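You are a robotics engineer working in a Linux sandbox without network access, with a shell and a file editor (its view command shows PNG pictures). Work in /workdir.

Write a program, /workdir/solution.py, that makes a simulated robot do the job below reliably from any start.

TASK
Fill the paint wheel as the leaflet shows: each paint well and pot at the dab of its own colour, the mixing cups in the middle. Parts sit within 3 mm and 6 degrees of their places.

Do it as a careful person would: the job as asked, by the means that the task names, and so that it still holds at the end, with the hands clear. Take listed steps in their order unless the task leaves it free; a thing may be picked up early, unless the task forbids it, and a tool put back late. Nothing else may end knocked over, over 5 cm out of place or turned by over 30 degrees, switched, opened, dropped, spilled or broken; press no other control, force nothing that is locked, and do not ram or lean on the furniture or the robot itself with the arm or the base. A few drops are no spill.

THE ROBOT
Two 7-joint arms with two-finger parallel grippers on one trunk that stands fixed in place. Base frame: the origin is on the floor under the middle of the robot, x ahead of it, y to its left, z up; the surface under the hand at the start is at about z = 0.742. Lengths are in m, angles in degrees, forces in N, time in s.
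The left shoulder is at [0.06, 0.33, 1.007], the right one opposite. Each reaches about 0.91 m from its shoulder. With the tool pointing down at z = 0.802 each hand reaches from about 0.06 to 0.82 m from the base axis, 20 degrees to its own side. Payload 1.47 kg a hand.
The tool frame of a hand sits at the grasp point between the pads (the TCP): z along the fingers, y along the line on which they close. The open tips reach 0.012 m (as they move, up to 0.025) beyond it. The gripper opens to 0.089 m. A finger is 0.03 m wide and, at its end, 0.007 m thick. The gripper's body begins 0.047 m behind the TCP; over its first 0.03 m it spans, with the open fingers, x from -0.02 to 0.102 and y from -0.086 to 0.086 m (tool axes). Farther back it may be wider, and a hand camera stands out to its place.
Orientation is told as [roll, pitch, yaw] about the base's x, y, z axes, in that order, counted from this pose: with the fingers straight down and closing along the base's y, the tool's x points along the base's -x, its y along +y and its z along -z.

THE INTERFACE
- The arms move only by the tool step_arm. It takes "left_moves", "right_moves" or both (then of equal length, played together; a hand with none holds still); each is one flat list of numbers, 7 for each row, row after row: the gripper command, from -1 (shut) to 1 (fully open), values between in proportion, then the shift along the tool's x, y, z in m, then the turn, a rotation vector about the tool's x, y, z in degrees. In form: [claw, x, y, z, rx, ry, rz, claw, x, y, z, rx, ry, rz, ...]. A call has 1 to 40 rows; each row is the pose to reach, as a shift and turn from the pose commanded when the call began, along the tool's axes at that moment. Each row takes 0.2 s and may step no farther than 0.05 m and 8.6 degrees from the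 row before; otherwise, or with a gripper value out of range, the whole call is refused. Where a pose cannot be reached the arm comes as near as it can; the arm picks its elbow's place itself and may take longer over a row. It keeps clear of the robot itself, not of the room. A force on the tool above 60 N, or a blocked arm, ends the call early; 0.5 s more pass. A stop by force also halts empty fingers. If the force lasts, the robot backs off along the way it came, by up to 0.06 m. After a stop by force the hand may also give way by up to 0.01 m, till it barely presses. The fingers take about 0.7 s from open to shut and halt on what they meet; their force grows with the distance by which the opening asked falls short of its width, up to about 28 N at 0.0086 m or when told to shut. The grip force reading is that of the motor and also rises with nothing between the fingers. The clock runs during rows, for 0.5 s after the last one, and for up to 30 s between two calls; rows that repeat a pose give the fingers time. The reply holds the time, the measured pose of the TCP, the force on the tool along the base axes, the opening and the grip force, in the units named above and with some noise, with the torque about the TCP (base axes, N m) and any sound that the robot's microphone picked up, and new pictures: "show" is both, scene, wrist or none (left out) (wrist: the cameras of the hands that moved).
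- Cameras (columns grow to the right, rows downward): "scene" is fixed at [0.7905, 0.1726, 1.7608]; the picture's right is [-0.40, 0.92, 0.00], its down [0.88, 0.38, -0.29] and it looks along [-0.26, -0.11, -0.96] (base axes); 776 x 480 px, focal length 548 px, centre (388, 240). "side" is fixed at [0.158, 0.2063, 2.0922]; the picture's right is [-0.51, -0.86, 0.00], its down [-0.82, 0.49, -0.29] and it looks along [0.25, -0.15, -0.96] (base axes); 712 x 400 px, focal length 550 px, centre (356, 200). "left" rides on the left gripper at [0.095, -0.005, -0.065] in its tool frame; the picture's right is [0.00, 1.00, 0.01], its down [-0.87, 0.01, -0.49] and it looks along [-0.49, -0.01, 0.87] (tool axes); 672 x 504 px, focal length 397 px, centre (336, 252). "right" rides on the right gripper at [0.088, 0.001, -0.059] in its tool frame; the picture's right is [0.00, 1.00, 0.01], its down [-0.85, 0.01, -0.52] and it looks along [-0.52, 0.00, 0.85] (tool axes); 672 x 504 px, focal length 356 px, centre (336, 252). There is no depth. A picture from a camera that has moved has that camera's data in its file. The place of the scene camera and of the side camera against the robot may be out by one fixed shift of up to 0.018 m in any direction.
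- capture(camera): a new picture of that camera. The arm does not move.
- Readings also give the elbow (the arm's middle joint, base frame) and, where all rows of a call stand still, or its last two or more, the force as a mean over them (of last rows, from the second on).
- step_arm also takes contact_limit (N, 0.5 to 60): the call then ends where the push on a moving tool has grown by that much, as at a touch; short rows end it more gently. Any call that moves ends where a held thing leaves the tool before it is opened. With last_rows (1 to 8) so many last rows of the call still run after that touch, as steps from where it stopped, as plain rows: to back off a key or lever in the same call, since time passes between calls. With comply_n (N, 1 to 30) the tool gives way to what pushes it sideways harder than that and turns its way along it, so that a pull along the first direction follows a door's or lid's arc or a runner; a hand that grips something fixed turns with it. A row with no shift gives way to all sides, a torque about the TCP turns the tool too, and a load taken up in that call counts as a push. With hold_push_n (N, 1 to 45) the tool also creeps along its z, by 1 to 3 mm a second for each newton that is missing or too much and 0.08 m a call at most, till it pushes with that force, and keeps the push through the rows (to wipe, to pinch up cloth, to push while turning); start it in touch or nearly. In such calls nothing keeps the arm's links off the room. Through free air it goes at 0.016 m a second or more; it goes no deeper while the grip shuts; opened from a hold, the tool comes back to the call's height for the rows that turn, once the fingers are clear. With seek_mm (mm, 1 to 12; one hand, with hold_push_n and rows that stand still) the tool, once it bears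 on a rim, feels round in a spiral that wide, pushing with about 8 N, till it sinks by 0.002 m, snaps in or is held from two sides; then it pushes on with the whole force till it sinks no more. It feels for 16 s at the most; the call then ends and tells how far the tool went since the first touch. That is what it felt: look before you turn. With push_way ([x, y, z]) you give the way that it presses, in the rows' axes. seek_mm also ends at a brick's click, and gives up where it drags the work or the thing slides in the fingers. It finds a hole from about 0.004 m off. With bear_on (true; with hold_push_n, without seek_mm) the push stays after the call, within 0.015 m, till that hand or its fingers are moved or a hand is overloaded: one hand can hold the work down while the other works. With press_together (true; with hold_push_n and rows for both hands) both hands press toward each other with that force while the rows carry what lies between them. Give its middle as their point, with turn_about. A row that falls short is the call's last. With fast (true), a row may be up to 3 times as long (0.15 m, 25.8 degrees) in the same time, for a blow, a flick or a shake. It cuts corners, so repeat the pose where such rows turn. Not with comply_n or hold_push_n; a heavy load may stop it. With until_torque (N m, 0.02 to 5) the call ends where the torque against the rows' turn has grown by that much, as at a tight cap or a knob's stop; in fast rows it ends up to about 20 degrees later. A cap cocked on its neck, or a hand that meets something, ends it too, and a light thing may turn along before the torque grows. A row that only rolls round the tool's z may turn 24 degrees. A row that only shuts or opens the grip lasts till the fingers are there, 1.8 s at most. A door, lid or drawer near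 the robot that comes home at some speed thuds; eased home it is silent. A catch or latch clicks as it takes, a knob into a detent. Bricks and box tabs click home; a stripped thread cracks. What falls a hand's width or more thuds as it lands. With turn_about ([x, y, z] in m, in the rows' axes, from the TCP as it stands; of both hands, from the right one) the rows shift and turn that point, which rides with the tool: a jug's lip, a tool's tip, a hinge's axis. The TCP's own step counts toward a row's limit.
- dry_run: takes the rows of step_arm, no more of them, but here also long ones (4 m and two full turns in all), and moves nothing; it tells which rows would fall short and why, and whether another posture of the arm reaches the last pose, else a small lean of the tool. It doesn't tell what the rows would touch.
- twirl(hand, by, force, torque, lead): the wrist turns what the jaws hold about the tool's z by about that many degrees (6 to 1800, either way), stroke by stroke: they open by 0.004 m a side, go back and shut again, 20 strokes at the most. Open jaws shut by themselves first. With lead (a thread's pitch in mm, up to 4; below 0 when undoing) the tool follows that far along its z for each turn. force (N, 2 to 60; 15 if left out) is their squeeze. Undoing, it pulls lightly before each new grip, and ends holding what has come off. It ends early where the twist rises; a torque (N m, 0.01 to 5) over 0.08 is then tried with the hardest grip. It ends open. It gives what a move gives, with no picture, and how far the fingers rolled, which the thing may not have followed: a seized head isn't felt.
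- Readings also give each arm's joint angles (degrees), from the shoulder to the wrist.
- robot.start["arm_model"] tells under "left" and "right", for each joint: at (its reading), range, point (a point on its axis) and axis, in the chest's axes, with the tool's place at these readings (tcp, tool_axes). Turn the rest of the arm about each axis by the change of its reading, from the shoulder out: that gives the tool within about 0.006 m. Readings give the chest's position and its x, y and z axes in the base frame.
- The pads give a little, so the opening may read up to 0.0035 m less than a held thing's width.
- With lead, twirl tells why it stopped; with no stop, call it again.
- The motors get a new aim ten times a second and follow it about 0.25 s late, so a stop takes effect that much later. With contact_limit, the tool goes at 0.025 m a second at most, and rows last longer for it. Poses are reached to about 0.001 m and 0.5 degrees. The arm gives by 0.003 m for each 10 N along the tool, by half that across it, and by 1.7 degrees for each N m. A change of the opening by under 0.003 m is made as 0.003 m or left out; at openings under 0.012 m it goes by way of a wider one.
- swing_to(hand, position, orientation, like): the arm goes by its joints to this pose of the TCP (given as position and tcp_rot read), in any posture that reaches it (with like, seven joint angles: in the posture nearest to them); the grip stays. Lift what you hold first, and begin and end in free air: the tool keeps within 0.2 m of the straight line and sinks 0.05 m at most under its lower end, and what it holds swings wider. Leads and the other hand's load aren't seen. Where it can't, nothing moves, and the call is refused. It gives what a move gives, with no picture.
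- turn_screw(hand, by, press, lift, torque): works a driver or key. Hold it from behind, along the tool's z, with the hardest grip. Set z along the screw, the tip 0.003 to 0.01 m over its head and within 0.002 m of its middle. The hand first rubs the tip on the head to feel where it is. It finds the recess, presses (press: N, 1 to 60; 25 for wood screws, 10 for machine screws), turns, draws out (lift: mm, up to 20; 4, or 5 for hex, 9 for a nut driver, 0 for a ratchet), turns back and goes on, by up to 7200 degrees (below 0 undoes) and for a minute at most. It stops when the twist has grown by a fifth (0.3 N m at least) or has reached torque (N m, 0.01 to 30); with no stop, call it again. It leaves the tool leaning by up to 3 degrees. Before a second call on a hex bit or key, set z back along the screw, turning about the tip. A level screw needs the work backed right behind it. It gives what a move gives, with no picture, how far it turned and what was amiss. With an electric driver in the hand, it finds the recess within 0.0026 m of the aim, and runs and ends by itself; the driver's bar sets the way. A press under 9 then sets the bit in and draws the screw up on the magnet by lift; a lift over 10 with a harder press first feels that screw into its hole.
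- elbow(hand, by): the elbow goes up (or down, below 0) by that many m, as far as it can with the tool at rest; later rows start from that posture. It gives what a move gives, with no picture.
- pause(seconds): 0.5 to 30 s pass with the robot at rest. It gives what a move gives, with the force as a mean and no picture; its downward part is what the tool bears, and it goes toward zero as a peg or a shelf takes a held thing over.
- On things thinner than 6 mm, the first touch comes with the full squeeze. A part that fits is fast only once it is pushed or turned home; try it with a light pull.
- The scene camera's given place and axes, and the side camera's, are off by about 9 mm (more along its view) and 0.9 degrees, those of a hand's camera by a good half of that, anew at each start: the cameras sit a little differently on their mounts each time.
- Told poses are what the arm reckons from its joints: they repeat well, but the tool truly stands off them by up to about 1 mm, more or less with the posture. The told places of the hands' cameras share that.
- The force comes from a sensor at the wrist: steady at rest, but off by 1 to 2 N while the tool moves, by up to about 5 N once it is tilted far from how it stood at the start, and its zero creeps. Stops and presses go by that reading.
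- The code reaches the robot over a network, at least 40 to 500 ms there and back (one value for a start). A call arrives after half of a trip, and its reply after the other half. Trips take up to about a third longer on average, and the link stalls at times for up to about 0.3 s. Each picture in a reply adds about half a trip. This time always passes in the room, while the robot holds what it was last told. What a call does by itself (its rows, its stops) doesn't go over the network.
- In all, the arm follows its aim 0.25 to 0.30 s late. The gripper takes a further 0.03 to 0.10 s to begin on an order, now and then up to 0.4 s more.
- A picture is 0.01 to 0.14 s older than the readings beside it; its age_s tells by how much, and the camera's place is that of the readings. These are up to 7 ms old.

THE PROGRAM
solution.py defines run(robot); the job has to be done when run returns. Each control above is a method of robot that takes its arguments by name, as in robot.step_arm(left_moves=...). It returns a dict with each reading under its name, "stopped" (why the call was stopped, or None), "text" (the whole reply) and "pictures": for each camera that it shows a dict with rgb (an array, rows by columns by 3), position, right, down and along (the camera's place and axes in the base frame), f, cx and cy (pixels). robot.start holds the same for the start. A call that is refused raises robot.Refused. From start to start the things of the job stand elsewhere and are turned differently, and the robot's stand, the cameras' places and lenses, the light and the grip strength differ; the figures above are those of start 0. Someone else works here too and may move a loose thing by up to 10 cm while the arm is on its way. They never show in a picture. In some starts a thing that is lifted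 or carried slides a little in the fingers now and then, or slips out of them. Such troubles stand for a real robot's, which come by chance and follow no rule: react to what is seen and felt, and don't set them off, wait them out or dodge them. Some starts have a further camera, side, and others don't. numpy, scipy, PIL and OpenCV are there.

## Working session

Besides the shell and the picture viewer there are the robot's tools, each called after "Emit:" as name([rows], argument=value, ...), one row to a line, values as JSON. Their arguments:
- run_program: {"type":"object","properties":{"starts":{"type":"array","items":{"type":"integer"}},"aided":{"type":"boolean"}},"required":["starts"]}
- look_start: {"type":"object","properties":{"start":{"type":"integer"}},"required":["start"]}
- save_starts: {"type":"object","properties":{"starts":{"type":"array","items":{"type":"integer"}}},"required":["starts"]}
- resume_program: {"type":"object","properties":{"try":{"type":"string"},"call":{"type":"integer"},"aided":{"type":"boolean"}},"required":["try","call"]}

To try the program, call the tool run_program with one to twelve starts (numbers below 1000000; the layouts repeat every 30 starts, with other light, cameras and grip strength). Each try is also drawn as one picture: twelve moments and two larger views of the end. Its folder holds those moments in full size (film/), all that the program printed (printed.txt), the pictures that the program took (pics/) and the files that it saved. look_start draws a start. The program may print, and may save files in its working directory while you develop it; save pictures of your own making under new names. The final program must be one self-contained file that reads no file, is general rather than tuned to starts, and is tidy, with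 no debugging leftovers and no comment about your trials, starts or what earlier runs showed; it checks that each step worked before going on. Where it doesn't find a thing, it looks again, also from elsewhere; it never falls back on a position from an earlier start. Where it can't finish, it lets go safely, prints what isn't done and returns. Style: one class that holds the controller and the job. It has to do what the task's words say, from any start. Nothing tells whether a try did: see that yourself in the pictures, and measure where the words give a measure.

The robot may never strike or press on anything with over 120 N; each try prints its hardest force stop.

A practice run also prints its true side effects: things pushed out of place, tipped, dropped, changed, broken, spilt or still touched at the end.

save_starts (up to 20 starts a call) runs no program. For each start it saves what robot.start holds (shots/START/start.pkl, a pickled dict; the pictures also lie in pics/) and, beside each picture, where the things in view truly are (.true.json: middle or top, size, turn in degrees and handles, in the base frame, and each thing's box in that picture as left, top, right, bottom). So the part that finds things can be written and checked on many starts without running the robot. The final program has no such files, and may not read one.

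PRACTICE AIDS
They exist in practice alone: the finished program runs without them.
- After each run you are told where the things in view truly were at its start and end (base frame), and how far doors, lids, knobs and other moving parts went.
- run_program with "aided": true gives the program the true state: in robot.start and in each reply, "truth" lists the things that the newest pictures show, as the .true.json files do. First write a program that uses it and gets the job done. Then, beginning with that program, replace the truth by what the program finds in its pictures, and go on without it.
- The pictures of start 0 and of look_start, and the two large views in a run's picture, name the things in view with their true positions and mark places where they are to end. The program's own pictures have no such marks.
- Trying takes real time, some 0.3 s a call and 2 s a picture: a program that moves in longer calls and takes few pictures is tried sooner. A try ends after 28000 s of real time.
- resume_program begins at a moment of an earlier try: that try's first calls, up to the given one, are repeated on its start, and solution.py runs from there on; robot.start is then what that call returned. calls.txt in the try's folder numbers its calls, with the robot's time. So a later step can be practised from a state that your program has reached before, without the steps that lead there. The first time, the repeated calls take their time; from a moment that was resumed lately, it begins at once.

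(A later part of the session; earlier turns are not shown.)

View /workdir/view/a.png

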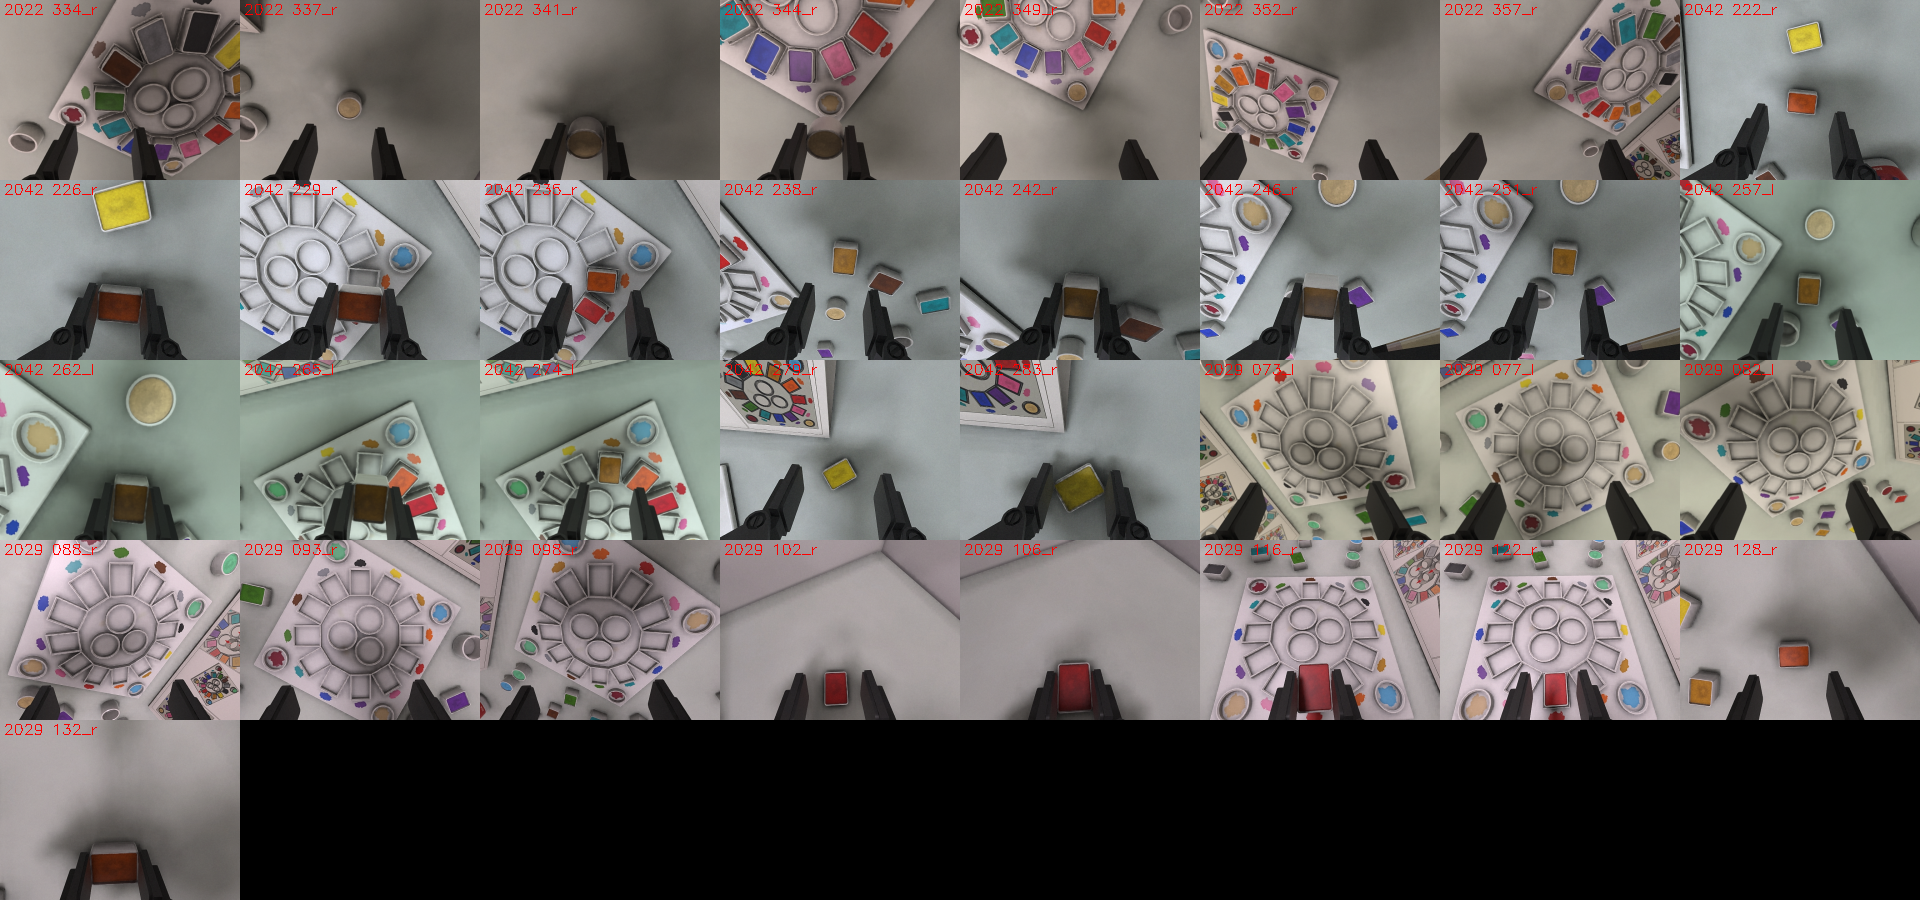

